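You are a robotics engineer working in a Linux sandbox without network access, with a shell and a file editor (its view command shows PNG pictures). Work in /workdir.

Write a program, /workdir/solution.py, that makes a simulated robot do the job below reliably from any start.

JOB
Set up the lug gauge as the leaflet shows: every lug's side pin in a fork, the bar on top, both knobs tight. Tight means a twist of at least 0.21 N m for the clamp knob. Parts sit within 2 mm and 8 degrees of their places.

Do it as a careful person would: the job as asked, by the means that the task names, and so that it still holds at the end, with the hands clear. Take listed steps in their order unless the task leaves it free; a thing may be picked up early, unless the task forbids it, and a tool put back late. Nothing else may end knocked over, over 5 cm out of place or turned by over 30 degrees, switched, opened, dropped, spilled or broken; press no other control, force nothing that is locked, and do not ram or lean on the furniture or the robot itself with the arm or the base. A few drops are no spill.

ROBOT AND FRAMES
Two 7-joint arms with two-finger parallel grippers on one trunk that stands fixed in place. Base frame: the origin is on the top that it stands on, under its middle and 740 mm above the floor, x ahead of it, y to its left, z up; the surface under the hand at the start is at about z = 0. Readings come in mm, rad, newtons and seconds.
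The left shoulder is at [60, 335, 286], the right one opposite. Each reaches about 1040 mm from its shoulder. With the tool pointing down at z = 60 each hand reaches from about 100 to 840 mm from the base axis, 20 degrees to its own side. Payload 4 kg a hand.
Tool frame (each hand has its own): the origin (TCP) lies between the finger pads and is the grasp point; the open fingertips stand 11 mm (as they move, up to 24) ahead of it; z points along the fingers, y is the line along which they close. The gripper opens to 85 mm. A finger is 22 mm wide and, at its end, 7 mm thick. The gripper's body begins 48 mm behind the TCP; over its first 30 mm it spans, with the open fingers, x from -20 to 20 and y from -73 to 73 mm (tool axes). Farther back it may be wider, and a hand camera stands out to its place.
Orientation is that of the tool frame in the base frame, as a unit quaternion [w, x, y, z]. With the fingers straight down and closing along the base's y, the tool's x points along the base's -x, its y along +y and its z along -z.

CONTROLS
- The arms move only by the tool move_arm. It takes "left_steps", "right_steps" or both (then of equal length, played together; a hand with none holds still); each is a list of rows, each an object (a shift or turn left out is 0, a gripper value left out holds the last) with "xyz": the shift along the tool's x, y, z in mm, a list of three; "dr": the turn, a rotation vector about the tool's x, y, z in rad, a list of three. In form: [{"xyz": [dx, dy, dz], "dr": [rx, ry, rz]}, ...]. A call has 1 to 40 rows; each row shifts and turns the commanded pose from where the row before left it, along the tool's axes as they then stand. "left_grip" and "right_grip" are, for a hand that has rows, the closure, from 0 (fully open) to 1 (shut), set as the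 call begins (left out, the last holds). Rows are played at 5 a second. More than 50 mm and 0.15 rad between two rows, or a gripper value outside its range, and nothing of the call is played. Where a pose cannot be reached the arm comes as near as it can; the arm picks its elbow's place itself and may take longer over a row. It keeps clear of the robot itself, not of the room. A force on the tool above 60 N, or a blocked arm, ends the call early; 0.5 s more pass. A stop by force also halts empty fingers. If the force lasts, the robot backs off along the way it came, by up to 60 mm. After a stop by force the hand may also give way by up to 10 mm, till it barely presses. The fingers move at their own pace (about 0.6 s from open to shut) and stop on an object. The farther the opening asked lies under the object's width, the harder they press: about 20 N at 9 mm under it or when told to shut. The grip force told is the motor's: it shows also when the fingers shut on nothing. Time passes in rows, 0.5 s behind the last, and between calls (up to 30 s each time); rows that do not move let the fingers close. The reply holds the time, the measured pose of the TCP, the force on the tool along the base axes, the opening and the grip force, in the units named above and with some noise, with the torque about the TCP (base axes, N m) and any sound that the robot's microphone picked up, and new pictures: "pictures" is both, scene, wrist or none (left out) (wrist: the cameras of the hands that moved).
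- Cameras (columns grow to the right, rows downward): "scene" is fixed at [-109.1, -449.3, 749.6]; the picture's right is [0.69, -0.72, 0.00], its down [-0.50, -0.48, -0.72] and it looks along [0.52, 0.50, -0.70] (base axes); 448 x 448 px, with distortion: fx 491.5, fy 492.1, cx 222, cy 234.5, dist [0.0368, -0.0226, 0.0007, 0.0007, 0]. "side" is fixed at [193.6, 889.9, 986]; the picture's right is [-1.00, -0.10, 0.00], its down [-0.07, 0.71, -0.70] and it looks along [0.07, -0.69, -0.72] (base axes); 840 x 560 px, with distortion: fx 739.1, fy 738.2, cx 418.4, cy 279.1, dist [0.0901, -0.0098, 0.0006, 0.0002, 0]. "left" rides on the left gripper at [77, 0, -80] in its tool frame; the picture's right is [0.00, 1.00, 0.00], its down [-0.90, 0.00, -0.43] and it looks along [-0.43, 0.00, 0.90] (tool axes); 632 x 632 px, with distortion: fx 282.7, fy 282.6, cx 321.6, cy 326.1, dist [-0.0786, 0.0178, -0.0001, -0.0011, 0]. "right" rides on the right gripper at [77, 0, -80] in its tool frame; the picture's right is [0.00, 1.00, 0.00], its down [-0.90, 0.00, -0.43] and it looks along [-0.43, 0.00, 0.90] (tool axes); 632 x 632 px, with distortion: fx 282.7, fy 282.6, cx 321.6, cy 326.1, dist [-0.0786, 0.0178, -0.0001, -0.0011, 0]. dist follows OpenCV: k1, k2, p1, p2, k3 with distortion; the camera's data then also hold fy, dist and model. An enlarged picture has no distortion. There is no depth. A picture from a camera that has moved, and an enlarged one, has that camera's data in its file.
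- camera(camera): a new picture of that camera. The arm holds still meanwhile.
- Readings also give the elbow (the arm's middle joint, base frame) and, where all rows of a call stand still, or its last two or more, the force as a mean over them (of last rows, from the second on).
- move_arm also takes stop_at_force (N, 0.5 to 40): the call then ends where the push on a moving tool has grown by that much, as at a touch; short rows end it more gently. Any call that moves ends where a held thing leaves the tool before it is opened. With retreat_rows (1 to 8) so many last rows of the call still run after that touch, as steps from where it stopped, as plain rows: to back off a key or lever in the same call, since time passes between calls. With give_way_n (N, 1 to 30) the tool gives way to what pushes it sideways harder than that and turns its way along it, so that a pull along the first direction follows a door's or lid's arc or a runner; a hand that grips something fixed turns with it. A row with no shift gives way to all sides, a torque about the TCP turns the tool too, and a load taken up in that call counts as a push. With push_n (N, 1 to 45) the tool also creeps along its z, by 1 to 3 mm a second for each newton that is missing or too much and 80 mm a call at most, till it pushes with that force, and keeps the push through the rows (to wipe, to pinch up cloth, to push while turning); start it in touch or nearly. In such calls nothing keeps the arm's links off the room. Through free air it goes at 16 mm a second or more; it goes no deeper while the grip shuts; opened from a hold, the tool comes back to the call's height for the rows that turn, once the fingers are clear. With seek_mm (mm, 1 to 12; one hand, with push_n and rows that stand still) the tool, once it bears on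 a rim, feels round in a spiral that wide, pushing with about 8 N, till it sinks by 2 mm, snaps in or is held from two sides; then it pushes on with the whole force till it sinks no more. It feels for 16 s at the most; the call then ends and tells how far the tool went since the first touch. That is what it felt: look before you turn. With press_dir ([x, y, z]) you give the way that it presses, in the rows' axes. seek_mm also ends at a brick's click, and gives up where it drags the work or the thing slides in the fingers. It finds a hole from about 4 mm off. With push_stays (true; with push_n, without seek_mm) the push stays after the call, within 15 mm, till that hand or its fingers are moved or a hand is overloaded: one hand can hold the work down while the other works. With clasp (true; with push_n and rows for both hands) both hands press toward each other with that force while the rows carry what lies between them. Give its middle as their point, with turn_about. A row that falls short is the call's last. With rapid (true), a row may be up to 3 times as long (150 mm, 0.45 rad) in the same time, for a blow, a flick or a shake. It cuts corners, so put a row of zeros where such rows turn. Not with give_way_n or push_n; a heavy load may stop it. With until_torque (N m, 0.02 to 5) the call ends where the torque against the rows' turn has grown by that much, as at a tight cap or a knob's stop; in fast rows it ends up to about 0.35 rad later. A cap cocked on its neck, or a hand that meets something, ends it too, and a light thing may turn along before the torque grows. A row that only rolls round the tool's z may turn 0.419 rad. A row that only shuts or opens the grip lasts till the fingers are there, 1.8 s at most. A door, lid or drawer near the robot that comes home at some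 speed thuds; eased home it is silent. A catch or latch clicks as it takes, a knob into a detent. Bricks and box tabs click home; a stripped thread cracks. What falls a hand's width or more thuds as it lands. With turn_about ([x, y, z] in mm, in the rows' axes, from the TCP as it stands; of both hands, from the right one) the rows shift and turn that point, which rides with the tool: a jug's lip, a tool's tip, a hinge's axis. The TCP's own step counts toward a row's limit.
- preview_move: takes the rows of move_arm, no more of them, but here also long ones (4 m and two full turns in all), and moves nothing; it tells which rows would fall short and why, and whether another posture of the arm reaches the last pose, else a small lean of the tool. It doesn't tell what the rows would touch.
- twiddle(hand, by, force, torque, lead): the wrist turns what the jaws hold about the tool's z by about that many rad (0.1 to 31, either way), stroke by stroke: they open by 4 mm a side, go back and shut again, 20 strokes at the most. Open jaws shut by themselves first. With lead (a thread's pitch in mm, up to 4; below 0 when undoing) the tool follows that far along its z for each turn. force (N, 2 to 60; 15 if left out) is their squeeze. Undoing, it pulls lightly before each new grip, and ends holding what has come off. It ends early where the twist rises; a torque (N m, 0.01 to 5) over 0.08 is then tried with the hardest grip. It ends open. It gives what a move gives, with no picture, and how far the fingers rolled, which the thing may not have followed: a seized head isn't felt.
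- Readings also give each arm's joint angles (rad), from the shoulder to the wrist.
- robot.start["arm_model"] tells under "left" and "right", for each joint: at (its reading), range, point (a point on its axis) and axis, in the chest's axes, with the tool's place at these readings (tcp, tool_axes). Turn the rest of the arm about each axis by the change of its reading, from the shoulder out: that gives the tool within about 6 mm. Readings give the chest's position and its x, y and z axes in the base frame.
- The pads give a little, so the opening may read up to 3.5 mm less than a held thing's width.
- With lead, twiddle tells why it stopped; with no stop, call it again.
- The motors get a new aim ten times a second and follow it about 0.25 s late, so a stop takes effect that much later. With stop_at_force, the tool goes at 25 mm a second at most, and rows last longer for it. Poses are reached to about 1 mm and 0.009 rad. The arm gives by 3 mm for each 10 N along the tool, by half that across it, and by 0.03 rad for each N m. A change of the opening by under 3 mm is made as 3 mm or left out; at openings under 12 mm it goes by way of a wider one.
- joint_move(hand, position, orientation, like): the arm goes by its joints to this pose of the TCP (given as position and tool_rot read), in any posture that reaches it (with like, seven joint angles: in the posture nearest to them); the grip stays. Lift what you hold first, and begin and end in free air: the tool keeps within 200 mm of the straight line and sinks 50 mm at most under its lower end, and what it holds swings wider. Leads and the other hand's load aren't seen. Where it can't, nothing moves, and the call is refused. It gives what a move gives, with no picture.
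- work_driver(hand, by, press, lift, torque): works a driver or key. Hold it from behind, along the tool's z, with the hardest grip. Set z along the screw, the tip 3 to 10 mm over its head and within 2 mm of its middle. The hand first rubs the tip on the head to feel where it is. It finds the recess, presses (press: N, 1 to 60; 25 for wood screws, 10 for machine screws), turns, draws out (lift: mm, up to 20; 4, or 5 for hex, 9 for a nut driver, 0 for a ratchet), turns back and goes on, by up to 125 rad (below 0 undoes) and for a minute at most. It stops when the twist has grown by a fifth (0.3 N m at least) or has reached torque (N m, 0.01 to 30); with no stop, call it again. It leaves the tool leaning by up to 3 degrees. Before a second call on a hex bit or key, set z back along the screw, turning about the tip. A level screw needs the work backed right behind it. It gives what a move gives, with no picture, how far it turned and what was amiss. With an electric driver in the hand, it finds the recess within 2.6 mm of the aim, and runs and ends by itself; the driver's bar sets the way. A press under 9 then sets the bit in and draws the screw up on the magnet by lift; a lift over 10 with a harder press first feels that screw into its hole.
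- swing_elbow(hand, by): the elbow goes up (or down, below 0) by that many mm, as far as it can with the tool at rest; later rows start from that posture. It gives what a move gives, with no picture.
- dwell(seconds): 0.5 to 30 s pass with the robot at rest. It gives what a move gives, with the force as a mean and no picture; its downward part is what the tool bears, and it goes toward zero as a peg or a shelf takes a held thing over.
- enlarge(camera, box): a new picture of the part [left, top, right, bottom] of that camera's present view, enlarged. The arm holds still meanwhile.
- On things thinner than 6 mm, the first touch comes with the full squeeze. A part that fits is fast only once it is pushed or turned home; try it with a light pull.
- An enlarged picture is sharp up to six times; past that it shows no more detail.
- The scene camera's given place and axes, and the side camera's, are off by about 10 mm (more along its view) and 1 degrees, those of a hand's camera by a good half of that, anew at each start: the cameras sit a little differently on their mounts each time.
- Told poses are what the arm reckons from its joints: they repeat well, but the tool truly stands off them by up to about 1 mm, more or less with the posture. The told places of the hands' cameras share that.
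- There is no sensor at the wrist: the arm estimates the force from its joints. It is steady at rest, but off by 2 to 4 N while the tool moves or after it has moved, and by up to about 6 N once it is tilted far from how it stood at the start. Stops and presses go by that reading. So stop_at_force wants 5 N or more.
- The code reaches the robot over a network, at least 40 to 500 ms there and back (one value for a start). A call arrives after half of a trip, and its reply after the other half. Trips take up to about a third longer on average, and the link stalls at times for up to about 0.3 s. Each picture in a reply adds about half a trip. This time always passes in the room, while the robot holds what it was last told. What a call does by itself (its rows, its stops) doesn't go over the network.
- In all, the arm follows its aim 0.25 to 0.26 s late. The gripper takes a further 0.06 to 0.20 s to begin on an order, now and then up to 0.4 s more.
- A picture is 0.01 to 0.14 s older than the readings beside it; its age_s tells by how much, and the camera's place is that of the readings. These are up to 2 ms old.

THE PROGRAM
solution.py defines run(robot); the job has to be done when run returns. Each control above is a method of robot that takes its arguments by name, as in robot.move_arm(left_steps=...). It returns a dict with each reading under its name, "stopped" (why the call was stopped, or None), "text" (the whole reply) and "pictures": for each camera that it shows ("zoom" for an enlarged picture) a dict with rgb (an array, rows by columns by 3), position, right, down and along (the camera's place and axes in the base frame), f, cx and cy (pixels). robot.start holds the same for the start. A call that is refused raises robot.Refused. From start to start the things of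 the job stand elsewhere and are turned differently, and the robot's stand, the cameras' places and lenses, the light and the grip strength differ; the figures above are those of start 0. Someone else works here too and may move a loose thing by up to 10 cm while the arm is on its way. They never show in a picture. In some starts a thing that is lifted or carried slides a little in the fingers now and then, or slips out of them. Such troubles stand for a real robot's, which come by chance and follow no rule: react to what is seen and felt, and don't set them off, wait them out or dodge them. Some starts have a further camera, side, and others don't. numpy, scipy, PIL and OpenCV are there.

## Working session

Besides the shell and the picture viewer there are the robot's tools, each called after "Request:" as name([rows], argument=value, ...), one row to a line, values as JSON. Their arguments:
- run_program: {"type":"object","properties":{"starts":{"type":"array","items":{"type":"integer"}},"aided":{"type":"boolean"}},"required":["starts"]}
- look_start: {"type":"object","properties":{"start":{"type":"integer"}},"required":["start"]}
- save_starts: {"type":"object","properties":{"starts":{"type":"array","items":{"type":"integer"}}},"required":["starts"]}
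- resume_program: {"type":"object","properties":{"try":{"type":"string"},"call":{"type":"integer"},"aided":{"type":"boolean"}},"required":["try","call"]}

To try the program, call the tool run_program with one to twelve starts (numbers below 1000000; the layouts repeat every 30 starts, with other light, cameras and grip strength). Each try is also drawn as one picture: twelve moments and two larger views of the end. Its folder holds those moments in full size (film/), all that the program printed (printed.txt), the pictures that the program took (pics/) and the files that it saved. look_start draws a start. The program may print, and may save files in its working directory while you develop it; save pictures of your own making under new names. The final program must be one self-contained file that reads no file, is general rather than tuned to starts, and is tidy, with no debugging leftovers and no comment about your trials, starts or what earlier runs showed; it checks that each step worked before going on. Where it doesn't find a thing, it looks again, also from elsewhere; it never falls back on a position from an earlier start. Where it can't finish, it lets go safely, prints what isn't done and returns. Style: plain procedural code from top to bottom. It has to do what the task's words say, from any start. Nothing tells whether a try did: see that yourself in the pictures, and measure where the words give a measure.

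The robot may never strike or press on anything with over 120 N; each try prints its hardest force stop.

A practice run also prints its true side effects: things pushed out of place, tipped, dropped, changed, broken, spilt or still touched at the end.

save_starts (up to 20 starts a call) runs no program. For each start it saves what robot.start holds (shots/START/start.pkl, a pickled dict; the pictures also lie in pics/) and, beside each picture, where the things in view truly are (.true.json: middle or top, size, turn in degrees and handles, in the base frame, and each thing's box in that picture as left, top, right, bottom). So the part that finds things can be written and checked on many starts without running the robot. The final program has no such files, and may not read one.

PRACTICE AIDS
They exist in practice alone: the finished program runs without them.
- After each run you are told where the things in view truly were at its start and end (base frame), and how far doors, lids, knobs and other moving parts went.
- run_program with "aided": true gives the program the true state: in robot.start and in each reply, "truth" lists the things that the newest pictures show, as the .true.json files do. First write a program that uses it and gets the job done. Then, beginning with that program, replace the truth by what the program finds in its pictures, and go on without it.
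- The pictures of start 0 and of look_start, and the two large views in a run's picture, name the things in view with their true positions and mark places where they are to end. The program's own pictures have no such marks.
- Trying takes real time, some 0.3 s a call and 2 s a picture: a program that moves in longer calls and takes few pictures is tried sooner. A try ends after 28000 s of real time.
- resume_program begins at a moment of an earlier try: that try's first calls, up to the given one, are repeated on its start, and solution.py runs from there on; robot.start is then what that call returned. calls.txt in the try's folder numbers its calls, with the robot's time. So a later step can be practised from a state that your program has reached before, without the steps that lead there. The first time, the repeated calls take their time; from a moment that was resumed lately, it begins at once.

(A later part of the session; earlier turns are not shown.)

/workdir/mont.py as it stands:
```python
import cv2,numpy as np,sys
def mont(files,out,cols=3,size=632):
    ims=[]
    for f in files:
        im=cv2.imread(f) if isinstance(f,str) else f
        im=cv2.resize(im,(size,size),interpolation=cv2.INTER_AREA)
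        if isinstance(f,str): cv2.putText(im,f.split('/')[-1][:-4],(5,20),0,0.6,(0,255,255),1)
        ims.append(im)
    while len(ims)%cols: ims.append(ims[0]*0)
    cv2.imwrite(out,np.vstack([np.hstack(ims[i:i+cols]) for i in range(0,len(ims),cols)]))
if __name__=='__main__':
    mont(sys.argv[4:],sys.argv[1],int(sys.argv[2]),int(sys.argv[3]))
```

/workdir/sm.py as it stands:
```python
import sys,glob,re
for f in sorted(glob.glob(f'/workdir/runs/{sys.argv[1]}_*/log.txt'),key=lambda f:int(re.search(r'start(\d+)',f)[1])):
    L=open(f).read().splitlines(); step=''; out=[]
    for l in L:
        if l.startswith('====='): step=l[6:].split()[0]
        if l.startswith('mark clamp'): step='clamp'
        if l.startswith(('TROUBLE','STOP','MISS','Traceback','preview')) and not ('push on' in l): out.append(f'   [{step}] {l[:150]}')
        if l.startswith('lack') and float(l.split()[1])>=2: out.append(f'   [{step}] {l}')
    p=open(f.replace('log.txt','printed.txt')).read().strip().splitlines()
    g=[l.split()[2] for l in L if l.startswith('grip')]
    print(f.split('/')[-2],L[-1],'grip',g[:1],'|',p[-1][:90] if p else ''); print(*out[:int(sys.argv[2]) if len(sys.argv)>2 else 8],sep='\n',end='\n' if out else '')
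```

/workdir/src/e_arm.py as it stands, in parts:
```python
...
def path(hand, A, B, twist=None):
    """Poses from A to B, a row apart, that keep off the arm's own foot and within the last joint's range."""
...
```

Request:
run_program(starts=[0,1,2,4,5,7,12,20,21,29])

```text
start 0: the program ran to its end; ended at 92 s after 54 calls; force stops 0; side effects: none; picture: runs/018_start0/film.png
truly, at the start (base frame, mm): gauge base middle [335.0, -20.0, 42.0], turned -90.0 degrees; plated lug middle [247.0, 92.0, 18.0], turned -46.0 degrees; plated lug middle [257.0, 142.0, 18.0], turned 98.0 degrees; plated lug middle [390.0, 203.0, 22.0], turned 88.0 degrees; nest block middle [139.0, 101.0, 16.0], turned 140.0 degrees; plated lug middle [372.0, -206.0, 22.0], turned 137.0 degrees; plated lug middle [322.0, -225.0, 22.0], turned 160.0 degrees; plated lug middle [262.0, -225.0, 22.0], turned -174.0 degrees; nest block middle [213.0, -143.0, 20.0], turned -23.0 degrees; gauge bar middle [422.0, -20.0, 23.0], turned -90.0 degrees; clamp knob middle [279.0, 326.0, 8.0], turned 0.0 degrees; clamp knob middle [429.0, -274.0, 18.0], turned -16.0 degrees; gauge leaflet middle [569.0, -20.0, 133.0], turned -90.0 degrees; gauge kit board middle [310.0, -20.0, 9.0], turned -90.0 degrees; yellow cloth middle [319.0, -552.0, 18.0], its own corners [[252.0, -486.0, 1.0], [216.0, -571.0, 21.0], [419.0, -581.0, 3.0], [354.0, -450.0, 1.0]], 34% lying open
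truly, at the end (base frame, mm): gauge base middle [335.0, -20.0, 42.0], turned -90.0 degrees; plated lug middle [247.0, 92.0, 18.0], turned -46.0 degrees; plated lug middle [257.0, 142.0, 18.0], turned 98.0 degrees; plated lug middle [390.0, 203.0, 22.0], turned 88.0 degrees; nest block middle [139.0, 101.0, 16.0], turned 140.0 degrees; plated lug middle [372.0, -206.0, 22.0], turned 137.0 degrees; plated lug middle [322.0, -225.0, 22.0], turned 160.0 degrees; plated lug middle [262.0, -225.0, 22.0], turned -174.0 degrees; nest block middle [213.0, -143.0, 20.0], turned -23.0 degrees; gauge bar middle [422.0, -20.0, 23.0], turned -90.0 degrees; clamp knob middle [279.0, 326.0, 8.0], turned 0.0 degrees; clamp knob middle [429.0, -274.0, 18.0], turned -16.0 degrees; yellow cloth middle [319.0, -552.0, 18.0], its own corners [[252.0, -486.0, 1.0], [216.0, -571.0, 21.0], [419.0, -581.0, 3.0], [354.0, -450.0, 1.0]], 34% lying open; gauge kit board middle [310.0, -20.0, 9.0], turned -90.0 degrees
Setback: row 5 steps farther than a row can; nothing moved
Setback: row 5 steps farther than a row can; nothing moved
Setback: row 5 steps farther than a row can; nothing moved
Setback: row 5 steps farther than a row can; nothing moved
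Setback: row 5 steps farther than a row can; nothing moved
Setback: row 5 steps farther than a row can; nothing moved
tion.py", line 1367, in call
    return a(**kw)
           ~~~~~~~~~~~~^^
Refused: row 5 steps farther than a row can; nothing moved

start 1: the program ran to its end; ended at 655 s after 427 calls; force stops 0; side effects: none; picture: runs/018_start1/film.png
truly, at the start (base frame, mm): gauge base middle [361.0, 8.0, 42.0], turned -85.0 degrees; plated lug middle [402.0, 187.0, 22.0], turned -113.0 degrees; plated lug middle [448.0, 200.0, 18.0], turned 65.0 degrees; plated lug middle [332.0, 191.0, 22.0], turned -164.0 degrees; nest block middle [224.0, 111.0, 20.0], turned 88.0 degrees; plated lug middle [471.0, -176.0, 18.0], turned -86.0 degrees; plated lug middle [366.0, -197.0, 22.0], turned 165.0 degrees; plated lug middle [306.0, -203.0, 22.0], turned -169.0 degrees; nest block middle [253.0, -125.0, 20.0], turned -16.0 degrees; gauge bar middle [447.0, 16.0, 23.0], turned -85.0 degrees; clamp knob middle [288.0, 274.0, 18.0], turned -108.0 degrees; clamp knob middle [428.0, -330.0, 9.0], turned 54.0 degrees; gauge leaflet middle [620.0, 48.0, 133.0], turned -90.0 degrees; gauge kit board middle [336.0, 5.0, 9.0], turned -85.0 degrees
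truly, at the end (base frame, mm): gauge base middle [361.0, 8.0, 42.0], turned -85.0 degrees; plated lug middle [353.0, 95.0, 46.0], turned -175.0 degrees; plated lug middle [359.0, 29.0, 46.0], turned -175.0 degrees; plated lug middle [356.0, 63.0, 46.0], turned -175.0 degrees; nest block middle [353.0, 62.0, 36.0], turned -85.0 degrees; plated lug middle [471.0, -176.0, 18.0], turned -86.0 degrees; plated lug middle [269.0, -1.0, 18.0], turned -144.0 degrees; plated lug middle [306.0, -203.0, 22.0], turned -169.0 degrees; nest block middle [363.0, -47.0, 36.0], turned -85.0 degrees; gauge bar middle [447.0, 16.0, 23.0], turned -85.0 degrees; clamp knob middle [288.0, 274.0, 18.0], turned -108.0 degrees; clamp knob middle [428.0, -330.0, 9.0], turned 54.0 degrees; yellow cloth middle [369.0, -552.0, 18.0], its own corners [[302.0, -486.0, 1.0], [266.0, -571.0, 21.0], [470.0, -581.0, 3.0], [404.0, -450.0, 1.0]], 34% lying open; white tray middle [605.0, 530.0, 15.0], turned -90.0 degrees
Setback: the part is no longer where it was
Setback: the black part does not go into its seat
Setback: the black part does not go into its seat
Setback: the black part does not go into its seat
Setback: the black part does not go into its seat
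Setback: the black part does not go into its seat
Setback: the black part does not go into its seat
Not done. Parts not set: black, black, black, bar, knob, knob - the knobs may not be tight.

start 2: the program ran to its end; ended at 844 s after 337 calls; force stops 0; side effects: none; picture: runs/018_start2/film.png
truly, at the start (base frame, mm): gauge base middle [385.0, 130.0, 42.0], turned -90.0 degrees; plated lug middle [474.0, 323.0, 18.0], turned 90.0 degrees; plated lug middle [425.0, 318.0, 22.0], turned 105.0 degrees; plated lug middle [312.0, 335.0, 22.0], turned 174.0 degrees; nest block middle [279.0, 238.0, 20.0], turned 88.0 degrees; plated lug middle [319.0, -15.0, 18.0], turned -146.0 degrees; plated lug middle [372.0, -75.0, 22.0], turned 160.0 degrees; plated lug middle [292.0, -78.0, 22.0], turned 103.0 degrees; nest block middle [231.0, -22.0, 20.0], turned -93.0 degrees; gauge bar middle [472.0, 130.0, 23.0], turned -90.0 degrees; clamp knob middle [439.0, 446.0, 18.0], turned 89.0 degrees; clamp knob middle [367.0, -224.0, 8.0], turned -96.0 degrees; gauge leaflet middle [614.0, 33.0, 133.0], turned -90.0 degrees; gauge kit board middle [360.0, 130.0, 9.0], turned -90.0 degrees; white tray middle [605.0, 680.0, 15.0], turned -90.0 degrees
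truly, at the end (base frame, mm): gauge base middle [385.0, 130.0, 42.0], turned -90.0 degrees; plated lug middle [386.0, 185.0, 46.0], turned -180.0 degrees; plated lug middle [386.0, 151.0, 46.0], turned 180.0 degrees; plated lug middle [386.0, 218.0, 46.0], turned -180.0 degrees; nest block middle [383.0, 185.0, 36.0], turned -90.0 degrees; plated lug middle [385.0, 42.0, 46.0], turned 179.0 degrees; plated lug middle [386.0, 107.0, 46.0], turned 180.0 degrees; plated lug middle [386.0, 75.0, 46.0], turned 180.0 degrees; nest block middle [383.0, 75.0, 36.0], turned -90.0 degrees; gauge bar middle [394.0, 130.0, 55.0], turned -90.0 degrees; clamp knob middle [394.0, 258.0, 68.0], turned 41.0 degrees; clamp knob middle [394.0, 2.0, 67.0], turned 126.0 degrees; yellow cloth middle [369.0, -402.0, 18.0], its own corners [[302.0, -336.0, 1.0], [266.0, -421.0, 21.0], [469.0, -431.0, 3.0], [404.0, -300.0, 1.0]], 34% lying open; white tray middle [605.0, 680.0, 15.0], turned -90.0 degrees
The gauge is set up and both knobs are tight.

start 4: the program ran to its end; ended at 1015 s after 377 calls; force stops 0; side effects: none; picture: runs/018_start4/film.png
truly, at the start (base frame, mm): gauge base middle [320.0, -10.0, 42.0], turned -92.0 degrees; plated lug middle [363.0, 167.0, 22.0], turned 17.0 degrees; plated lug middle [251.0, 146.0, 18.0], turned 166.0 degrees; plated lug middle [254.0, 197.0, 22.0], turned 172.0 degrees; nest block middle [163.0, 163.0, 20.0], turned -168.0 degrees; plated lug middle [379.0, -216.0, 22.0], turned -31.0 degrees; plated lug middle [289.0, -231.0, 22.0], turned 171.0 degrees; plated lug middle [240.0, -213.0, 22.0], turned -176.0 degrees; nest block middle [199.0, -82.0, 20.0], turned 132.0 degrees; gauge bar middle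 [407.0, -13.0, 23.0], turned -92.0 degrees; clamp knob middle [387.0, 294.0, 18.0], turned 111.0 degrees; clamp knob middle [305.0, -323.0, 18.0], turned -87.0 degrees; gauge leaflet middle [570.0, -20.0, 133.0], turned -90.0 degrees; gauge kit board middle [295.0, -10.0, 9.0], turned -92.0 degrees
truly, at the end (base frame, mm): gauge base middle [320.0, -10.0, 42.0], turned -92.0 degrees; plated lug middle [322.0, 45.0, 46.0], turned 178.0 degrees; plated lug middle [322.0, 12.0, 46.0], turned 178.0 degrees; plated lug middle [323.0, 78.0, 46.0], turned 178.0 degrees; nest block middle [320.0, 45.0, 36.0], turned -92.0 degrees; plated lug middle [318.0, -98.0, 46.0], turned 177.0 degrees; plated lug middle [320.0, -32.0, 46.0], turned 178.0 degrees; plated lug middle [319.0, -66.0, 46.0], turned 178.0 degrees; nest block middle [316.0, -65.0, 36.0], turned -92.0 degrees; gauge bar middle [329.0, -10.0, 55.0], turned -92.0 degrees; clamp knob middle [325.0, -139.0, 67.0], turned 31.0 degrees; clamp knob middle [334.0, 117.0, 67.0], turned -69.0 degrees; yellow cloth middle [319.0, -552.0, 18.0], its own corners [[252.0, -486.0, 1.0], [216.0, -571.0, 21.0], [419.0, -581.0, 3.0], [354.0, -450.0, 1.0]], 34% lying open; white tray middle [555.0, 530.0, 15.0], turned -90.0 degrees
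Setback: the part is no longer where it was
The gauge is set up and both knobs are tight.

start 5: the program ran to its end; ended at 967 s after 368 calls; force stops 0; side effects: none; picture: runs/018_start5/film.png
truly, at the start (base frame, mm): gauge base middle [384.0, 49.0, 42.0], turned -90.0 degrees; plated lug middle [294.0, 223.0, 22.0], turned 172.0 degrees; plated lug middle [488.0, 231.0, 18.0], turned 71.0 degrees; plated lug middle [311.0, 93.0, 18.0], turned -90.0 degrees; nest block middle [249.0, 145.0, 20.0], turned 78.0 degrees; plated lug middle [428.0, -168.0, 22.0], turned -25.0 degrees; plated lug middle [482.0, -149.0, 18.0], turned -92.0 degrees; plated lug middle [309.0, -156.0, 22.0], turned -174.0 degrees; nest block middle [247.0, -77.0, 20.0], turned 176.0 degrees; gauge bar middle [471.0, 48.0, 23.0], turned -90.0 degrees; clamp knob middle [286.0, 348.0, 18.0], turned -49.0 degrees; clamp knob middle [399.0, -337.0, 8.0], turned -19.0 degrees; gauge leaflet middle [627.0, -3.0, 133.0], turned -90.0 degrees; gauge kit board middle [359.0, 49.0, 9.0], turned -90.0 degrees; yellow cloth middle [369.0, -502.0, 18.0], its own corners [[302.0, -436.0, 1.0], [266.0, -521.0, 21.0], [469.0, -531.0, 3.0], [404.0, -400.0, 1.0]], 34% lying open
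truly, at the end (base frame, mm): gauge base middle [383.0, 49.0, 42.0], turned -90.0 degrees; plated lug middle [384.0, 103.0, 46.0], turned 179.0 degrees; plated lug middle [385.0, 136.0, 46.0], turned 179.0 degrees; plated lug middle [383.0, 70.0, 46.0], turned 179.0 degrees; nest block middle [381.0, 103.0, 36.0], turned -91.0 degrees; plated lug middle [384.0, 26.0, 46.0], turned -180.0 degrees; plated lug middle [383.0, -39.0, 46.0], turned 180.0 degrees; plated lug middle [384.0, -7.0, 46.0], turned 180.0 degrees; nest block middle [381.0, -7.0, 36.0], turned -90.0 degrees; gauge bar middle [393.0, 49.0, 55.0], turned -90.0 degrees; clamp knob middle [392.0, -79.0, 67.0], turned -120.0 degrees; clamp knob middle [393.0, 177.0, 68.0], turned 30.0 degrees; yellow cloth middle [369.0, -502.0, 18.0], its own corners [[302.0, -436.0, 1.0], [266.0, -521.0, 21.0], [469.0, -531.0, 3.0], [404.0, -400.0, 1.0]], 34% lying open; white tray middle [605.0, 580.0, 15.0], turned -90.0 degrees
Setback: the part is no longer where it was
The gauge is set up and both knobs are tight.

start 7: the program ran to its end; ended at 1071 s after 397 calls; force stops 0; side effects: none; picture: runs/018_start7/film.png
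truly, at the start (base frame, mm): gauge base middle [335.0, 130.0, 42.0], turned -90.0 degrees; plated lug middle [403.0, 331.0, 22.0], turned -45.0 degrees; plated lug middle [322.0, 335.0, 22.0], turned -160.0 degrees; plated lug middle [259.0, 295.0, 18.0], turned 178.0 degrees; nest block middle [208.0, 223.0, 20.0], turned -148.0 degrees; plated lug middle [419.0, -60.0, 18.0], turned 91.0 degrees; plated lug middle [354.0, -77.0, 22.0], turned -165.0 degrees; plated lug middle [255.0, 4.0, 18.0], turned -139.0 degrees; nest block middle [183.0, -6.0, 20.0], turned 102.0 degrees; gauge bar middle [422.0, 130.0, 23.0], turned -90.0 degrees; clamp knob middle [259.0, 363.0, 18.0], turned 126.0 degrees; clamp knob middle [323.0, -240.0, 8.0], turned 95.0 degrees; gauge leaflet middle [572.0, 96.0, 133.0], turned -90.0 degrees; gauge kit board middle [310.0, 130.0, 9.0], turned -90.0 degrees; white tray middle [555.0, 680.0, 15.0], turned -90.0 degrees
truly, at the end (base frame, mm): gauge base middle [335.0, 130.0, 42.0], turned -90.0 degrees; plated lug middle [335.0, 185.0, 46.0], turned -179.0 degrees; plated lug middle [335.0, 218.0, 46.0], turned -179.0 degrees; plated lug middle [335.0, 153.0, 46.0], turned -179.0 degrees; nest block middle [332.0, 186.0, 36.0], turned -90.0 degrees; plated lug middle [335.0, 76.0, 46.0], turned -180.0 degrees; plated lug middle [335.0, 42.0, 46.0], turned -180.0 degrees; plated lug middle [335.0, 108.0, 46.0], turned -179.0 degrees; nest block middle [332.0, 75.0, 36.0], turned -90.0 degrees; gauge bar middle [344.0, 130.0, 55.0], turned -90.0 degrees; clamp knob middle [344.0, 258.0, 67.0], turned 132.0 degrees; clamp knob middle [344.0, 2.0, 67.0], turned -37.0 degrees; yellow cloth middle [319.0, -402.0, 18.0], its own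 corners [[252.0, -336.0, 1.0], [216.0, -421.0, 21.0], [420.0, -431.0, 3.0], [354.0, -300.0, 1.0]], 34% lying open; white tray middle [555.0, 680.0, 15.0], turned -90.0 degrees
Setback: the black part does not go into its seat
The gauge is set up and both knobs are tight.

start 12: the program ran to its end; ended at 392 s after 221 calls; force stops 0; side effects: none; picture: runs/018_start12/film.png
truly, at the start (base frame, mm): gauge base middle [335.0, 30.0, 42.0], turned -90.0 degrees; plated lug middle [263.0, 6.0, 18.0], turned 87.0 degrees; plated lug middle [322.0, 235.0, 22.0], turned -160.0 degrees; plated lug middle [262.0, 235.0, 22.0], turned 174.0 degrees; nest block middle [200.0, 102.0, 20.0], turned 151.0 degrees; plated lug middle [422.0, -163.0, 18.0], turned 119.0 degrees; plated lug middle [266.0, -181.0, 22.0], turned 152.0 degrees; plated lug middle [261.0, -67.0, 18.0], turned -161.0 degrees; nest block middle [157.0, -147.0, 17.0], turned 89.0 degrees; gauge bar middle [422.0, 30.0, 23.0], turned -90.0 degrees; clamp knob middle [424.0, 331.0, 18.0], turned 44.0 degrees; clamp knob middle [370.0, -309.0, 12.0], turned -130.0 degrees; gauge leaflet middle [570.0, 30.0, 133.0], turned -90.0 degrees; gauge kit board middle [310.0, 30.0, 9.0], turned -90.0 degrees; white tray middle [555.0, 580.0, 15.0], turned -90.0 degrees
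truly, at the end (base frame, mm): gauge base middle [335.0, 30.0, 42.0], turned -90.0 degrees; plated lug middle [336.0, 117.0, 46.0], turned -180.0 degrees; plated lug middle [336.0, 85.0, 46.0], turned 180.0 degrees; plated lug middle [335.0, 52.0, 46.0], turned -180.0 degrees; nest block middle [333.0, 85.0, 36.0], turned -90.0 degrees; plated lug middle [422.0, -163.0, 18.0], turned 119.0 degrees; plated lug middle [266.0, -181.0, 22.0], turned 152.0 degrees; plated lug middle [261.0, -67.0, 18.0], turned -161.0 degrees; nest block middle [332.0, -25.0, 36.0], turned -90.0 degrees; gauge bar middle [422.0, 30.0, 23.0], turned -90.0 degrees; clamp knob middle [424.0, 331.0, 18.0], turned 44.0 degrees; clamp knob middle [370.0, -309.0, 12.0], turned -130.0 degrees; yellow cloth middle [319.0, -502.0, 18.0], its own corners [[252.0, -436.0, 1.0], [216.0, -521.0, 21.0], [419.0, -531.0, 3.0], [354.0, -400.0, 1.0]], 34% lying open; gauge kit board middle [310.0, 30.0, 9.0], turned -90.0 degrees
Setback: the red part does not go into its seat
Setback: the part is no longer where it was
Setback: the arm fell short of its aim
Setback: row 8 steps farther than a row can; nothing moved
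Setback: row 8 steps farther than a row can; nothing moved
Setback: row 8 steps farther than a row can; nothing moved
Setback: row 8 steps farther than a row can; nothing moved
Setback: row 8 steps farther than a row can; nothing moved
tion.py", line 1367, in call
    return a(**kw)
           ~~~~~~~~~~~~^^
Refused: row 7 steps farther than a row can; nothing moved

start 20: the program ran to its end; ended at 102 s after 54 calls; force stops 0; side effects: none; picture: runs/018_start20/film.png
truly, at the start (base frame, mm): gauge base middle [335.0, -70.0, 42.0], turned -90.0 degrees; plated lug middle [386.0, 135.0, 22.0], turned 166.0 degrees; plated lug middle [322.0, 135.0, 22.0], turned -160.0 degrees; plated lug middle [430.0, 115.0, 18.0], turned -169.0 degrees; nest block middle [171.0, 128.0, 20.0], turned 13.0 degrees; plated lug middle [362.0, -269.0, 24.0], turned 6.0 degrees; plated lug middle [254.0, -73.0, 18.0], turned 180.0 degrees; plated lug middle [424.0, -248.0, 18.0], turned 141.0 degrees; nest block middle [234.0, -164.0, 20.0], turned -59.0 degrees; gauge bar middle [422.0, -70.0, 23.0], turned -90.0 degrees; clamp knob middle [339.0, 285.0, 8.0], turned 146.0 degrees; clamp knob middle [279.0, -346.0, 18.0], turned 99.0 degrees; gauge leaflet middle [571.0, -72.0, 133.0], turned -91.0 degrees; gauge kit board middle [310.0, -70.0, 9.0], turned -90.0 degrees
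truly, at the end (base frame, mm): gauge base middle [335.0, -70.0, 42.0], turned -90.0 degrees; plated lug middle [386.0, 135.0, 22.0], turned 166.0 degrees; plated lug middle [322.0, 135.0, 22.0], turned -160.0 degrees; plated lug middle [430.0, 115.0, 18.0], turned -169.0 degrees; nest block middle [171.0, 128.0, 20.0], turned 13.0 degrees; plated lug middle [362.0, -269.0, 24.0], turned 6.0 degrees; plated lug middle [254.0, -73.0, 18.0], turned 180.0 degrees; plated lug middle [424.0, -248.0, 18.0], turned 141.0 degrees; nest block middle [234.0, -164.0, 20.0], turned -59.0 degrees; gauge bar middle [422.0, -70.0, 23.0], turned -90.0 degrees; clamp knob middle [339.0, 285.0, 8.0], turned 146.0 degrees; clamp knob middle [279.0, -346.0, 18.0], turned 99.0 degrees; yellow cloth middle [319.0, -602.0, 18.0], its own corners [[252.0, -536.0, 1.0], [216.0, -621.0, 21.0], [419.0, -631.0, 3.0], [354.0, -500.0, 1.0]], 34% lying open; gauge kit board middle [310.0, -70.0, 9.0], turned -90.0 degrees
Setback: row 5 steps farther than a row can; nothing moved
Setback: row 5 steps farther than a row can; nothing moved
Setback: row 5 steps farther than a row can; nothing moved
Setback: row 5 steps farther than a row can; nothing moved
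Setback: row 5 steps farther than a row can; nothing moved
Setback: row 5 steps farther than a row can; nothing moved
tion.py", line 1367, in call
    return a(**kw)
           ~~~~~~~~~~~~^^
Refused: row 5 steps farther than a row can; nothing moved

start 21: the program ran to its end; ended at 874 s after 340 calls; force stops 0; side effects: none; picture: runs/018_start21/film.png
truly, at the start (base frame, mm): gauge base middle [335.0, 30.0, 42.0], turned -90.0 degrees; plated lug middle [246.0, 186.0, 18.0], turned -119.0 degrees; plated lug middle [322.0, 235.0, 22.0], turned -160.0 degrees; plated lug middle [434.0, 237.0, 18.0], turned -166.0 degrees; nest block middle [167.0, 149.0, 19.0], turned -99.0 degrees; plated lug middle [425.0, -155.0, 20.0], turned 83.0 degrees; plated lug middle [257.0, 70.0, 18.0], turned -82.0 degrees; plated lug middle [259.0, -113.0, 18.0], turned 90.0 degrees; nest block middle [171.0, -150.0, 20.0], turned 109.0 degrees; gauge bar middle [422.0, 30.0, 23.0], turned -90.0 degrees; clamp knob middle [250.0, 309.0, 18.0], turned 66.0 degrees; clamp knob middle [350.0, -294.0, 18.0], turned 92.0 degrees; gauge leaflet middle [570.0, 30.0, 133.0], turned -90.0 degrees; gauge kit board middle [310.0, 30.0, 9.0], turned -90.0 degrees; white tray middle [555.0, 580.0, 15.0], turned -90.0 degrees
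truly, at the end (base frame, mm): gauge base middle [335.0, 30.0, 42.0], turned -90.0 degrees; plated lug middle [335.0, 52.0, 46.0], turned -180.0 degrees; plated lug middle [335.0, 85.0, 46.0], turned 180.0 degrees; plated lug middle [335.0, 117.0, 46.0], turned 180.0 degrees; nest block middle [333.0, 85.0, 36.0], turned -90.0 degrees; plated lug middle [425.0, -155.0, 20.0], turned 83.0 degrees; plated lug middle [336.0, -26.0, 46.0], turned -180.0 degrees; plated lug middle [335.0, 7.0, 46.0], turned 180.0 degrees; nest block middle [333.0, -25.0, 36.0], turned -90.0 degrees; gauge bar middle [422.0, 30.0, 23.0], turned -90.0 degrees; clamp knob middle [250.0, 309.0, 18.0], turned 66.0 degrees; clamp knob middle [350.0, -294.0, 18.0], turned 92.0 degrees; yellow cloth middle [319.0, -502.0, 18.0], its own corners [[252.0, -436.0, 1.0], [216.0, -521.0, 21.0], [419.0, -531.0, 3.0], [354.0, -400.0, 1.0]], 34% lying open; white tray middle [555.0, 580.0, 15.0], turned -90.0 degrees
Setback: no grasp fits the black part
Setback: no black part was found
Setback: no grasp fits the black part
Setback: no black part was found
Setback: the arm fell short of its aim
Setback: no black part was found
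Not done. Parts not set: black, bar, knob, knob - the knobs may not be tight.

start 29: the program ran to its end; ended at 495 s after 210 calls; force stops 0; side effects: none; picture: runs/018_start29/film.png
truly, at the start (base frame, mm): gauge base middle [313.0, 23.0, 42.0], turned 87.0 degrees; plated lug middle [431.0, 212.0, 18.0], turned 100.0 degrees; plated lug middle [350.0, 227.0, 22.0], turned 137.0 degrees; plated lug middle [274.0, 205.0, 20.0], turned 116.0 degrees; nest block middle [167.0, 208.0, 18.0], turned 116.0 degrees; plated lug middle [353.0, -172.0, 22.0], turned -160.0 degrees; plated lug middle [435.0, -145.0, 18.0], turned 98.0 degrees; plated lug middle [271.0, -178.0, 22.0], turned -53.0 degrees; nest block middle [232.0, -36.0, 20.0], turned -90.0 degrees; gauge bar middle [427.0, 38.0, 23.0], turned -90.0 degrees; clamp knob middle [354.0, 292.0, 18.0], turned 54.0 degrees; clamp knob middle [381.0, -242.0, 18.0], turned 167.0 degrees; gauge leaflet middle [577.0, 52.0, 133.0], turned -91.0 degrees; gauge kit board middle [315.0, 38.0, 9.0], turned -90.0 degrees
truly, at the end (base frame, mm): gauge base middle [313.0, 23.0, 42.0], turned 87.0 degrees; plated lug middle [431.0, 212.0, 18.0], turned 100.0 degrees; plated lug middle [350.0, 227.0, 22.0], turned 137.0 degrees; plated lug middle [274.0, 205.0, 20.0], turned 116.0 degrees; nest block middle [312.0, -31.0, 36.0], turned 87.0 degrees; plated lug middle [353.0, -172.0, 22.0], turned -160.0 degrees; plated lug middle [435.0, -145.0, 18.0], turned 98.0 degrees; plated lug middle [271.0, -178.0, 22.0], turned -53.0 degrees; nest block middle [232.0, -36.0, 20.0], turned -90.0 degrees; gauge bar middle [427.0, 38.0, 23.0], turned -90.0 degrees; clamp knob middle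 [354.0, 292.0, 18.0], turned 54.0 degrees; clamp knob middle [382.0, -242.0, 18.0], turned 167.0 degrees; yellow cloth middle [319.0, -502.0, 18.0], its own corners [[252.0, -436.0, 1.0], [216.0, -521.0, 21.0], [419.0, -531.0, 3.0], [354.0, -400.0, 1.0]], 34% lying open; white tray middle [555.0, 580.0, 15.0], turned -90.0 degrees
Setback: the part or its seat is not as expected
Setback: the fingers met something
Setback: the fingers met something
Setback: the fingers met something
Setback: the fingers met something
Setback: the fingers met something
Setback: the fingers met something
Not done. Parts not set: white, gold, gold, gold, black, black, black, bar, knob, knob - the knobs may not be tight.
```

```bash
cd /workdir
python sm.py 018 5; echo; sed -n '/=====/,/TROUBLE/p' runs/018_start0/log.txt | head -20 | cut -c1-200; grep -B8 -A2 MISS runs/018_start12/log.txt | cut -c1-220 | head -24
```

```text
018_start0 END 54 calls 221 s real 35 s cpu grip [] | Refused: row 5 steps farther than a row can; nothing moved
   [red] TROUBLE row 5 steps farther than a row can; nothing moved 58.5
   [red] TROUBLE row 5 steps farther than a row can; nothing moved 67.2
   [red] TROUBLE row 5 steps farther than a row can; nothing moved 72.7
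   [red] TROUBLE row 5 steps farther than a row can; nothing moved 78.2
   [red] TROUBLE row 5 steps farther than a row can; nothing moved 83.5
018_start1 END 427 calls 937 s real 160 s cpu grip ['40.7'] | Not done. Parts not set: black, black, black, bar, knob, knob - the knobs may not be tight
   [red] TROUBLE the part is no longer where it was 60.8
   [black] lack 2.53
   [black] lack 2.75
   [black] lack 2.34
   [black] TROUBLE the black part does not go into its seat 284.9
018_start2 END 337 calls 1432 s real 64 s cpu grip ['43.9'] | The gauge is set up and both knobs are tight.
018_start4 END 377 calls 1717 s real 80 s cpu grip ['43.3'] | The gauge is set up and both knobs are tight.
   [gold] lack 2.27
   [gold] lack 2.64
   [black] TROUBLE the part is no longer where it was 360.8
   [bar] STOP stopped in row 1 (right hand): the force on the tool changed by as much as was asked; the commanded pose now lies on the row's line, as far along
   [bar] lack 24.28
018_start5 END 368 calls 1608 s real 78 s cpu grip ['27.4'] | The gauge is set up and both knobs are tight.
   [gold] TROUBLE the part is no longer where it was 167.4
   [gold] lack 2.09
018_start7 END 397 calls 1690 s real 83 s cpu grip ['33.6'] | The gauge is set up and both knobs are tight.
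   [gold] lack 2.01
   [gold] lack 2.45
   [black] lack 2.43
   [black] lack 2.31
   [black] STOP stopped in row 2 (left hand): the force on the tool changed by as much as was asked; the commanded pose now lies on the row's line, as far along 
018_start12 END 221 calls 592 s real 110 s cpu grip ['33.0'] | Refused: row 7 steps farther than a row can; nothing moved
   [red] STOP stopped in row 2 (left hand): the force on the tool changed by as much as was asked; the commanded pose now lies on the row's line, as far along 
   [red] lack 8.52
   [red] STOP stopped in row 2 (left hand): the force on the tool changed by as much as was asked; the commanded pose now lies on the row's line, as far along 
   [red] lack 8.5
   [red] STOP stopped in row 2 (left hand): the force on the tool changed by as much as was asked; the commanded pose now lies on the row's line, as far along 
018_start20 END 54 calls 239 s real 36 s cpu grip [] | Refused: row 5 steps farther than a row can; nothing moved
   [red] TROUBLE row 5 steps farther than a row can; nothing moved 62.6
   [red] TROUBLE row 5 steps farther than a row can; nothing moved 71.5
   [red] TROUBLE row 5 steps farther than a row can; nothing moved 78.2
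   [red] TROUBLE row 5 steps farther than a row can; nothing moved 84.9
   [red] TROUBLE row 5 steps farther than a row can; nothing moved 91.5
018_start21 END 340 calls 1273 s real 435 s cpu grip ['43.9'] | Not done. Parts not set: black, bar, knob, knob - the knobs may not be tight.
   [black] TROUBLE no grasp fits the black part 394.9
   [black] TROUBLE no black part was found 490.9
   [black] TROUBLE no grasp fits the black part 639.0
   [black] TROUBLE no black part was found 738.5
   [black] MISS [-41.3 -23.2 130.   98.3 180. ] [-53.34  42.95 -26.4 ] [ 0.   -0.    0.25] [1.201, 0.192, -0.635, 2.265, 0.169, 0.731, -0.487]
018_start29 END 210 calls 739 s real 204 s cpu grip ['37.7'] | Not done. Parts not set: white, gold, gold, gold, black, black, black, bar, knob, knob - t
   [red] preview right hand would fall short: row 23, 24, 25, 26, 27, 28 (row 23: the arm would meet the other arm; short by 8.0 mm and 0.017 rad; another post
   [red] TROUBLE the part or its seat is not as expected 80.3
   [white] STOP stopped in row 2 (right hand): the force on the tool changed by as much as was asked; the commanded pose now lies on the row's line, as far along
   [white] TROUBLE the fingers met something 175.3
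   [white] STOP stopped in row 2 (right hand): the force on the tool changed by as much as was asked; the commanded pose now lies on the row's line, as far along

===== red 20.3
close red left [140.1 100.8   7.6 139.9   7. ] 0.63
TROUBLE row 5 steps farther than a row can; nothing moved 58.5
hover 20 held [-0.41  0.11  0.31] [-0.27 -0.27 -0.12] 0.64 base [-2.59 -1.07  0.81] 1.17 0.6 10.1
hover 8 held [ 0.02 -0.02 -0.02] [-0.12  0.04  0.05] 0.59 base [ 0.19 -0.16  0.23] -0.1 0.59 10.1
  settle [-0.29 -0.35 -0.02] [-4.  0. -2.]
  press [-0.09 -0.56 -0.22] [-4.  0. -2.] [0.1, 1.3, -0.1]
lack 0.23
seated [-0.38 -0.3   0.04] [-0.01  0.37  0.68] 0.62
mark step 191 d 42
===== black 362.4
MISS [  0.4  28.6 130.  -90.9 180. ] [  0.04 -66.9    0.7 ] [ 0.01  0.01 -0.  ] [1.257, 0.298, -0.354, 2.218, 0.178, 0.646, -0.155]
TROUBLE the arm fell short of its aim 366.8
TROUBLE row 8 steps farther than a row can; nothing moved 370.4
```

```bash
cd /workdir && sed -n '/===== black/,/TROUBLE/p' runs/018_start1/log.txt | head -24 | cut -c1-170; grep -h "fingers\|board cal" runs/018_start1/log.txt | cut -c1-200; echo; sed -n '/===== red/,/TROUBLE/p' runs/018_start12/log.txt | head -16 | cut -c1-170; grep -h "^fingers\|board cal" runs/018_start12/log.txt | cut -c1-200; ls runs/018_start12/*.jpg | head -20 | tr '\n' ' '; ls runs/018_start1/*black*.jpg | head -8
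```

```text
===== black 247.8
close black right [ 375.4 -195.2   13.6  165.4    0.1] 0.7
plan right 1.7 pitch 0 tcp [ 0.  0. 29.] twist 0.9 0.85 span 352.0
pregrasp [ 0.88 -0.16  0.18] [-0.11 -0.04 -0.  ] 0.73
  press [ 0.19 -0.35 -0.24] [ 1. -3. -2.] [0.4, 0.0, 0.5]
grip 10.1 41.1 [0.5, 0.0, 0.8]
hover 20 held [0.1  0.13 0.16] [-0.12 -0.14 -0.  ] 0.75 base [ 1.67 -0.59 -0.61] 0.13 0.68 10.1
hover 8 held [ 0.02  0.   -0.04] [-0.02 -0.11  0.06] 0.72 base [ 0.28  0.14 -0.15] 0.05 0.61 10.1
  settle [0.12 0.81 0.07] [ 2.  2. -2.]
  settle [ 0.12  0.81 -0.03] [ 2.  2. -0.]
  settle [ 0.12  0.81 -0.03] [ 2.  2. -0.]
  settle [ 0.07 -0.71  0.07] [ 2.  2. -0.]
  press [ 0.42 -0.18 -2.53] [ 0.  0. -0.] [-0.1, -1.4, 2.9]
lack 2.53
hover 20 held [ 0.    0.   -0.04] [-0.01 -0.02 -0.02] 0.75 base [ 1.34 -0.41 -0.74] 0.6 0.66 10.1
hover 8 held [ 0.12  0.   -0.17] [-0.09 -0.23  0.02] 0.69 base [-0.06 -0.2  -0.03] 0.02 0.61 10.1
  settle [-0.17  0.4   1.66] [-3.  3. -1.]
  press [-0.19  0.78 -2.74] [-4.  1. -1.] [0.5, -0.5, 5.7]
lack 2.75
hover 20 held [-0.12 -0.    0.21] [ 0.01  0.23 -0.  ] 0.74 base [ 1.22 -0.78 -0.56] 0.18 0.63 10.1
hover 8 held [-0.01  0.    0.04] [-0.02  0.05  0.02] 0.7 base [ 0.11  0.09 -0.12] 0.1 0.63 10.1
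  settle [0.6  0.13 0.17] [-3.  5.  2.]
  press [-0.07  0.76 -2.34] [-3.  5.  2.] [0.4, 1.1, 3.9]
lack 2.34
fingers left [ 1.33 -2.22 13.46] [0.8  0.29 0.42] 0.582166495130343
fingers right [ -5.23   3.32 -24.32] [-0.66  0.16 -0.19] 0.4568355831743709
board cal [ 0.16  0.35 -0.11  0.   -0.    0.    0.29  1.04 -0.45  0.01 -0.    0.   -0.19  3.47 -0.   -0.21  2.14  0.01  0.3 ] 0.48504225088615355

===== red 19.9
close red left [200.7 101.5  10.4 151.    0.6] 0.72
plan left 0.0 pitch 0 tcp [ 0.    0.   23.55] twist 0.53 -0.66 span 275.0
pregrasp [-0.41  0.77 -0.3 ] [ 0.25 -0.14  0.01] 0.7
  press [ 0.17 -0.06  0.18] [ 3. -5. -1.] [1.4, 0.0, 1.0]
grip 48.6 33.0 [0.5, 0.4, 2.1]
hover 24 held [ 0.1  -0.02  4.49] [0.07 0.03 0.04] 0.62 base [-3.05  0.04  0.2 ] -0.13 0.61 48.6
hover 12 held [-0.02  0.03  0.04] [-0.06 -0.05 -0.01] 0.61 base [0.28 0.41 0.69] 0.15 0.61 48.6
  settle [ 0.29 -0.21  0.08] [ 5.  0. -2.]
STOP stopped in row 2 (left hand): the force on the tool changed by as much as was asked; the commanded pose now lies on the row's line, as far along as the tool got 77.4
  press [ 0.07 -0.3  -8.52] [ 3.  2. -2.] [-0.1, 0.9, 0.8]
lack 8.52
hover 24 held [-0.   -0.02 -0.09] [ 0.02  0.38 -0.01] 0.6 base [-3.02 -0.02  0.11] -0.12 0.61 48.6
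hover 12 held [-0.01  0.02  0.07] [-0.09 -0.01 -0.02] 0.59 base [0.44 0.02 0.72] 0.12 0.59 48.6
  settle [-0.28 -0.34 -0.1 ] [ 2. -3. -3.]
STOP stopped in row 2 (left hand): the force on the tool changed by as much as was asked; the commanded pose now lies on the row's line, as far along as the tool got 82.9
fingers left [-1.   -1.36  4.99] [-0.24  0.21 -0.45] 0.5668982739500218
fingers right [-0.34 -7.83 -1.87] [-0.7   0.21 -0.13] 0.500962148844584
board cal [ 0.11  0.61 -0.2   0.01 -0.    0.    0.8   0.19 -0.08  0.   -0.01  0.   -0.74  1.25 -0.    0.51 -1.73 -0.    0.41] 0.4851033558292039
runs/018_start12/d001_close_red.jpg runs/018_start12/d002_close_red.jpg runs/018_start12/d003_pre_red.jpg runs/018_start12/d004_hover_red.jpg runs/018_start12/d005_hover_red.jpg runs/018_start12/d006_hover_red.jpg runs/018_start12/d007_hover_red.jpg runs/018_start12/d008_hover_red.jpg runs/018_start12/d009_hover_red.jpg runs/018_start12/d010_close_red.jpg runs/018_start12/d011_close_red.jpg runs/018_start12/d012_pre_red.jpg runs/018_start12/d013_close_red.jpg runs/018_start12/d014_close_red.jpg runs/018_start12/d015_pre_red.jpg runs/018_start12/d016_hover_red.jpg runs/018_start12/d017_hover_red.jpg runs/018_start12/d018_seated_red.jpg runs/018_start12/d019_close_white.jpg runs/018_start12/d020_close_white.jpg runs/018_start1/d034_close_black.jpg
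runs/018_start1/d035_close_black.jpg
runs/018_start1/d036_pre_black.jpg
runs/018_start1/d037_hover_black.jpg
runs/018_start1/d038_hover_black.jpg
runs/018_start1/d039_hover_black.jpg
runs/018_start1/d040_hover_black.jpg
runs/018_start1/d041_hover_black.jpg
```

```bash
cd /workdir && python mont.py pics/a.png 3 530 runs/018_start12/d003*.jpg runs/018_start12/d004*.jpg runs/018_start12/d005*.jpg runs/018_start12/d017*.jpg runs/018_start1/d037*.jpg runs/018_start1/d038*.jpg; sed -n '/TROUBLE the part is no/,/seated/p' runs/018_start12/log.txt | grep -v "survey\|shares" | head -14 | cut -c1-170
```

```text
TROUBLE the part is no longer where it was 155.7
base [335.9  30.8  25.1 -91.1   0. ] [0.26, 0.28, 0.35, 0.27]
mark step 86 d 12
===== red 173.3
close red left [200.9  80.4  10.3  93.7   0.7] 0.72
plan left 0.9 pitch 0 tcp [ 0.    0.   23.55] twist -0.44 2.29 span 293.0
pregrasp [-0.31  0.3  -0.05] [-0.17  0.31 -0.01] 0.67
  press [-0.49  0.14  0.29] [2. 1. 1.] [1.1, -0.3, 0.8]
grip 48.6 32.6 [0.9, -0.6, 0.8]
hover 24 held [-0.79 -0.01  7.57] [0.15 0.3  0.03] 0.67 base [-2.36 -0.37  0.52] 1.03 0.67 48.6
hover 12 held [ 0.02 -0.01 -0.02] [0.03 0.01 0.  ] 0.65 base [ 0.42 -0.73  0.39] 0.01 0.78 48.6
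  settle [ 0.41 -0.17 -0.24] [ 4. -0.  2.]
  press [-0.39 -0.17 -0.05] [-3.  1.  2.] [1.0, 0.9, -1.6]
lack 0.04
```

View /workdir/pics/a.png

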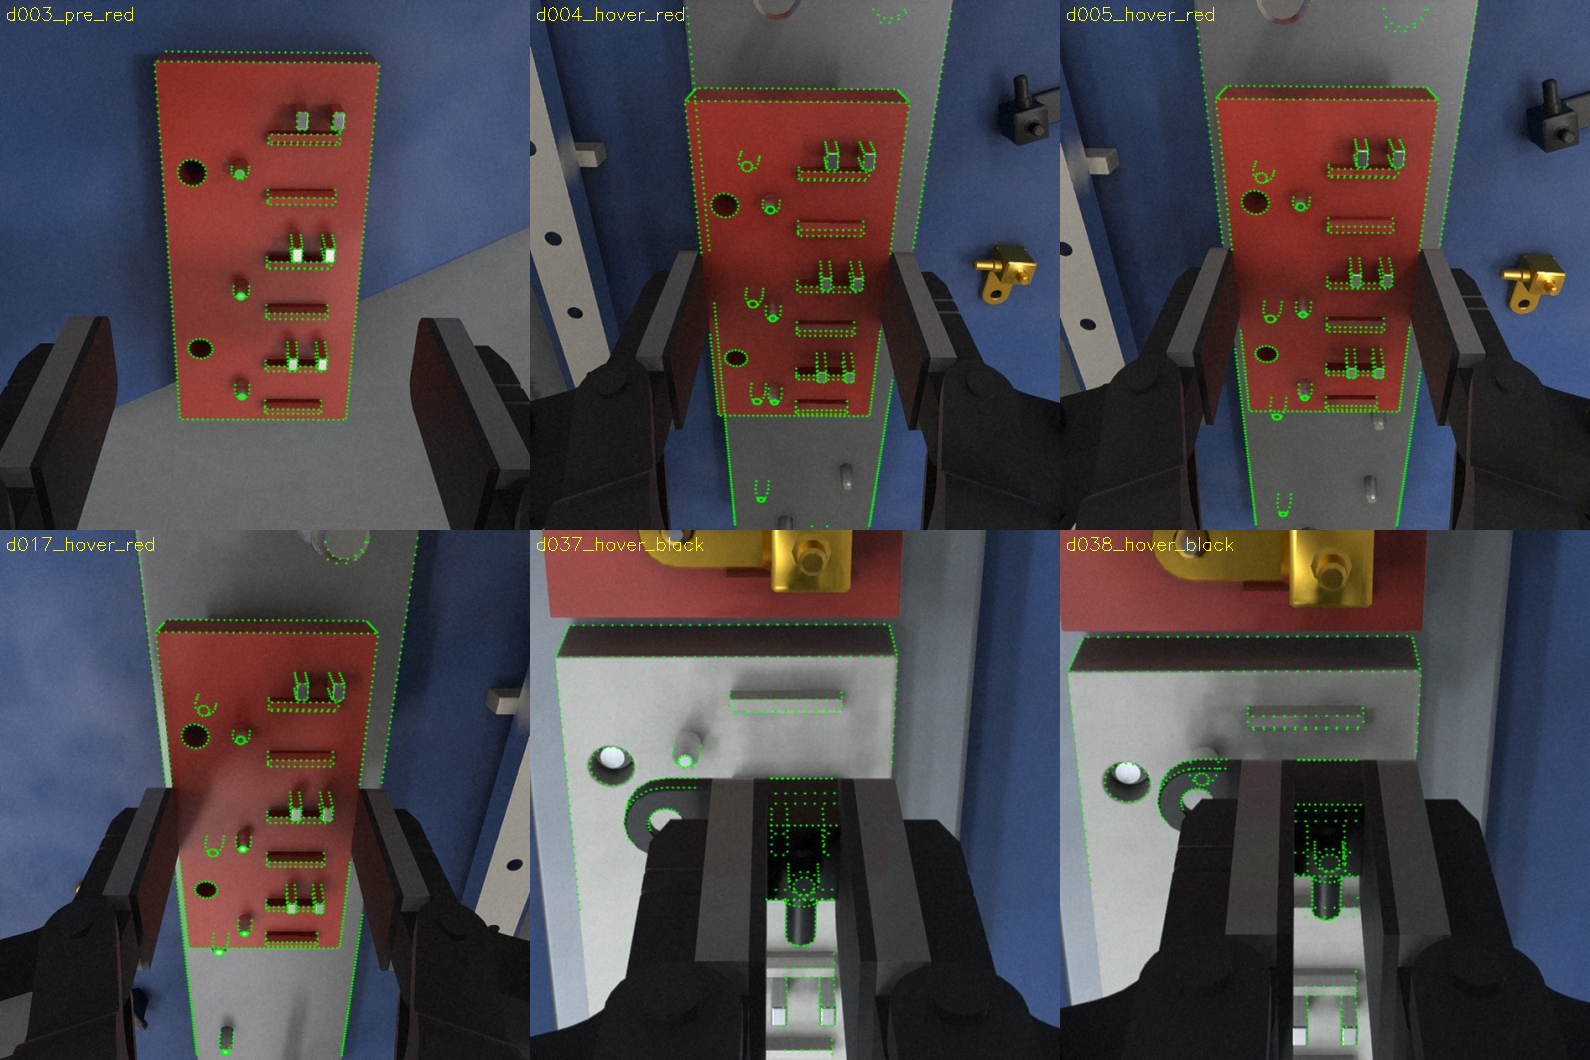

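```bash
cd /workdir && grep -h "^base\|^board \[" runs/018_*/log.txt | grep base | awk '!(NR>40)' | cut -c1-90 | head -14; sed -n '/===== red/,/fingers met/p' runs/018_start29/log.txt | grep -v "survey\|shares\|settle" | cut -c1-190; ls runs/018_start29/*.jpg | head -22 | xargs -n1 basename | tr '\n' ' '
```

```text
base [335.5 -19.3  26.3 -89.9   0. ] [0.5, 0.43, 0.62, 0.43]
base [359.9   7.7  25.3 -86.1   0. ] [0.24, 0.17, 0.33, 0.22]
base [359.6   8.   26.  -84.7   0. ] [0.35, 0.35, 0.51, 0.35]
base [362.7   7.8  25.2 -85.7   0. ] [0.38, 0.38, 0.24]
base [359.5   8.1  26.2 -84.7   0. ] [0.38, 0.46, 0.13]
base [362.1   7.9  26.1 -85.8   0. ] [0.41, 0.41, 0.3]
base [359.7   8.   25.8 -84.7   0. ] [0.51, 0.41, 0.3]
base [361.9   7.8  25.5 -85.9   0. ] [0.39, 0.39, 0.24]
base [336.   30.3  25.2  90.    0. ] [0.36, 0.3, 0.35, 0.3]
base [335.5  30.5  26.1 -91.2   0. ] [0.29, 0.22, 0.41, 0.23]
base [335.9  30.8  25.1 -91.1   0. ] [0.26, 0.28, 0.35, 0.27]
base [386.6 130.2  26.5 -90.    0. ] [0.53, 0.43, 0.67, 0.44]
base [335.3 -68.5  26.2 -90.    0. ] [0.51, 0.43, 0.61, 0.44]
base [336.9  29.1  27.  -89.8   0. ] [0.38, 0.31, 0.48, 0.31]
===== red 17.8
close red left [170.4 207.3   8.2 115.8  11.6] 0.66
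preview right hand would fall short: row 23, 24, 25, 26, 27, 28 (row 23: the arm would meet the other arm; short by 8.0 mm and 0.017 rad; another posture of the arm reaches the last pose)
plan right 1.3 pitch 7 tcp [-2.14  0.   23.42] twist 0.59 0.71 span 515.0
pregrasp [-0.87  0.46  0.48] [ 0.38  0.18 -0.05] 0.73
  press [0.23 0.43 0.44] [ 2. -4. -2.] [0.2, 0.0, 0.4]
grip 48.9 37.7 [0.6, -1.2, 1.7]
hover 24 held [0.24 0.02 0.06] [-0.02 -0.4   0.19] 0.66 base [-2.66 -0.48  0.16] -0.38 0.24 48.9
TROUBLE the part or its seat is not as expected 80.3
  press [-0.09 -0.19 -0.21] [ 1. -1.  0.] [0.5, 0.4, 0.1]
base [315.1  23.8  26.9  85.7   0. ] [0.42, 0.31, 0.34, 0.27]
mark step 46 d 4
===== red 99.3
close red right [317.6 -33.7  47.5  90.2  17.2] 0.16
close red right [314.6 -31.1  32.1  85.4  14. ] 0.69
plan right 1.3 pitch 0 tcp [ 0.   -1.83 23.45] twist 0.51 0.62 span 379.0
pregrasp [ 0.1  -0.1  -0.15] [-0.11  0.11  0.01] 0.74
  press [0.35 0.48 0.09] [-2. -1. -1.] [1.2, 0.6, 0.0]
grip 49.5 37.5 [0.7, 0.5, 0.1]
hover 24 held [-0.29 -0.35  0.28] [-5.3  -0.01  0.01] 0.64 base [-1.12 -0.75 -0.44] 0.85 0.79 49.5
hover 12 held [ 0.02  0.01 -0.02] [-0.45 -0.02 -0.04] 0.7 base [-0.08  0.22 -0.33] -0.01 0.73 49.5
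  press [-0.11  0.3  -0.06] [-2. -1. -2.] [-0.7, 0.9, 0.4]
lack 0.03
seated [-0.15  0.15 -0.42] [0.05 0.08 0.14] 0.7
mark step 71 d 12
===== white 161.8
close white right [232.  -36.3  10.2 -90.3   0.1] 0.67
plan right 3.1 pitch -7 tcp [-2.14  0.   23.42] twist 0.46 -2.61 span 384.0
pregrasp [-0.02 -0.25 -0.08] [-0.    0.13 -0.05] 0.71
STOP stopped in row 2 (right hand): the force on the tool changed by as much as was asked; the commanded pose now lies on the row's line, as far along as the tool got 175.3
  press [ 0.58 -0.23 -5.35] [-10.   6.   2.] [0.2, -0.4, 0.2]
TROUBLE the fingers met something 175.3
d001_close_red.jpg d002_close_red.jpg d003_pre_red.jpg d004_hover_red.jpg d005_close_red.jpg d006_close_red.jpg d007_close_red.jpg d008_close_red.jpg d009_pre_red.jpg d010_hover_red.jpg d011_hover_red.jpg d012_seated_red.jpg d013_close_white.jpg d014_close_white.jpg d015_pre_white.jpg d016_close_white.jpg d017_close_white.jpg d018_pre_white.jpg d019_close_white.jpg d020_close_white.jpg d021_close_white.jpg d022_close_white.jpg 
```

```bash
cd /workdir && python mont.py pics/a.png 3 530 runs/018_start29/d004*.jpg runs/018_start29/d008*.jpg runs/018_start29/d010*.jpg runs/018_start29/d013*.jpg runs/018_start29/d015*.jpg runs/018_start29/film/0[4]*.png
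```

```text
(no output)
```

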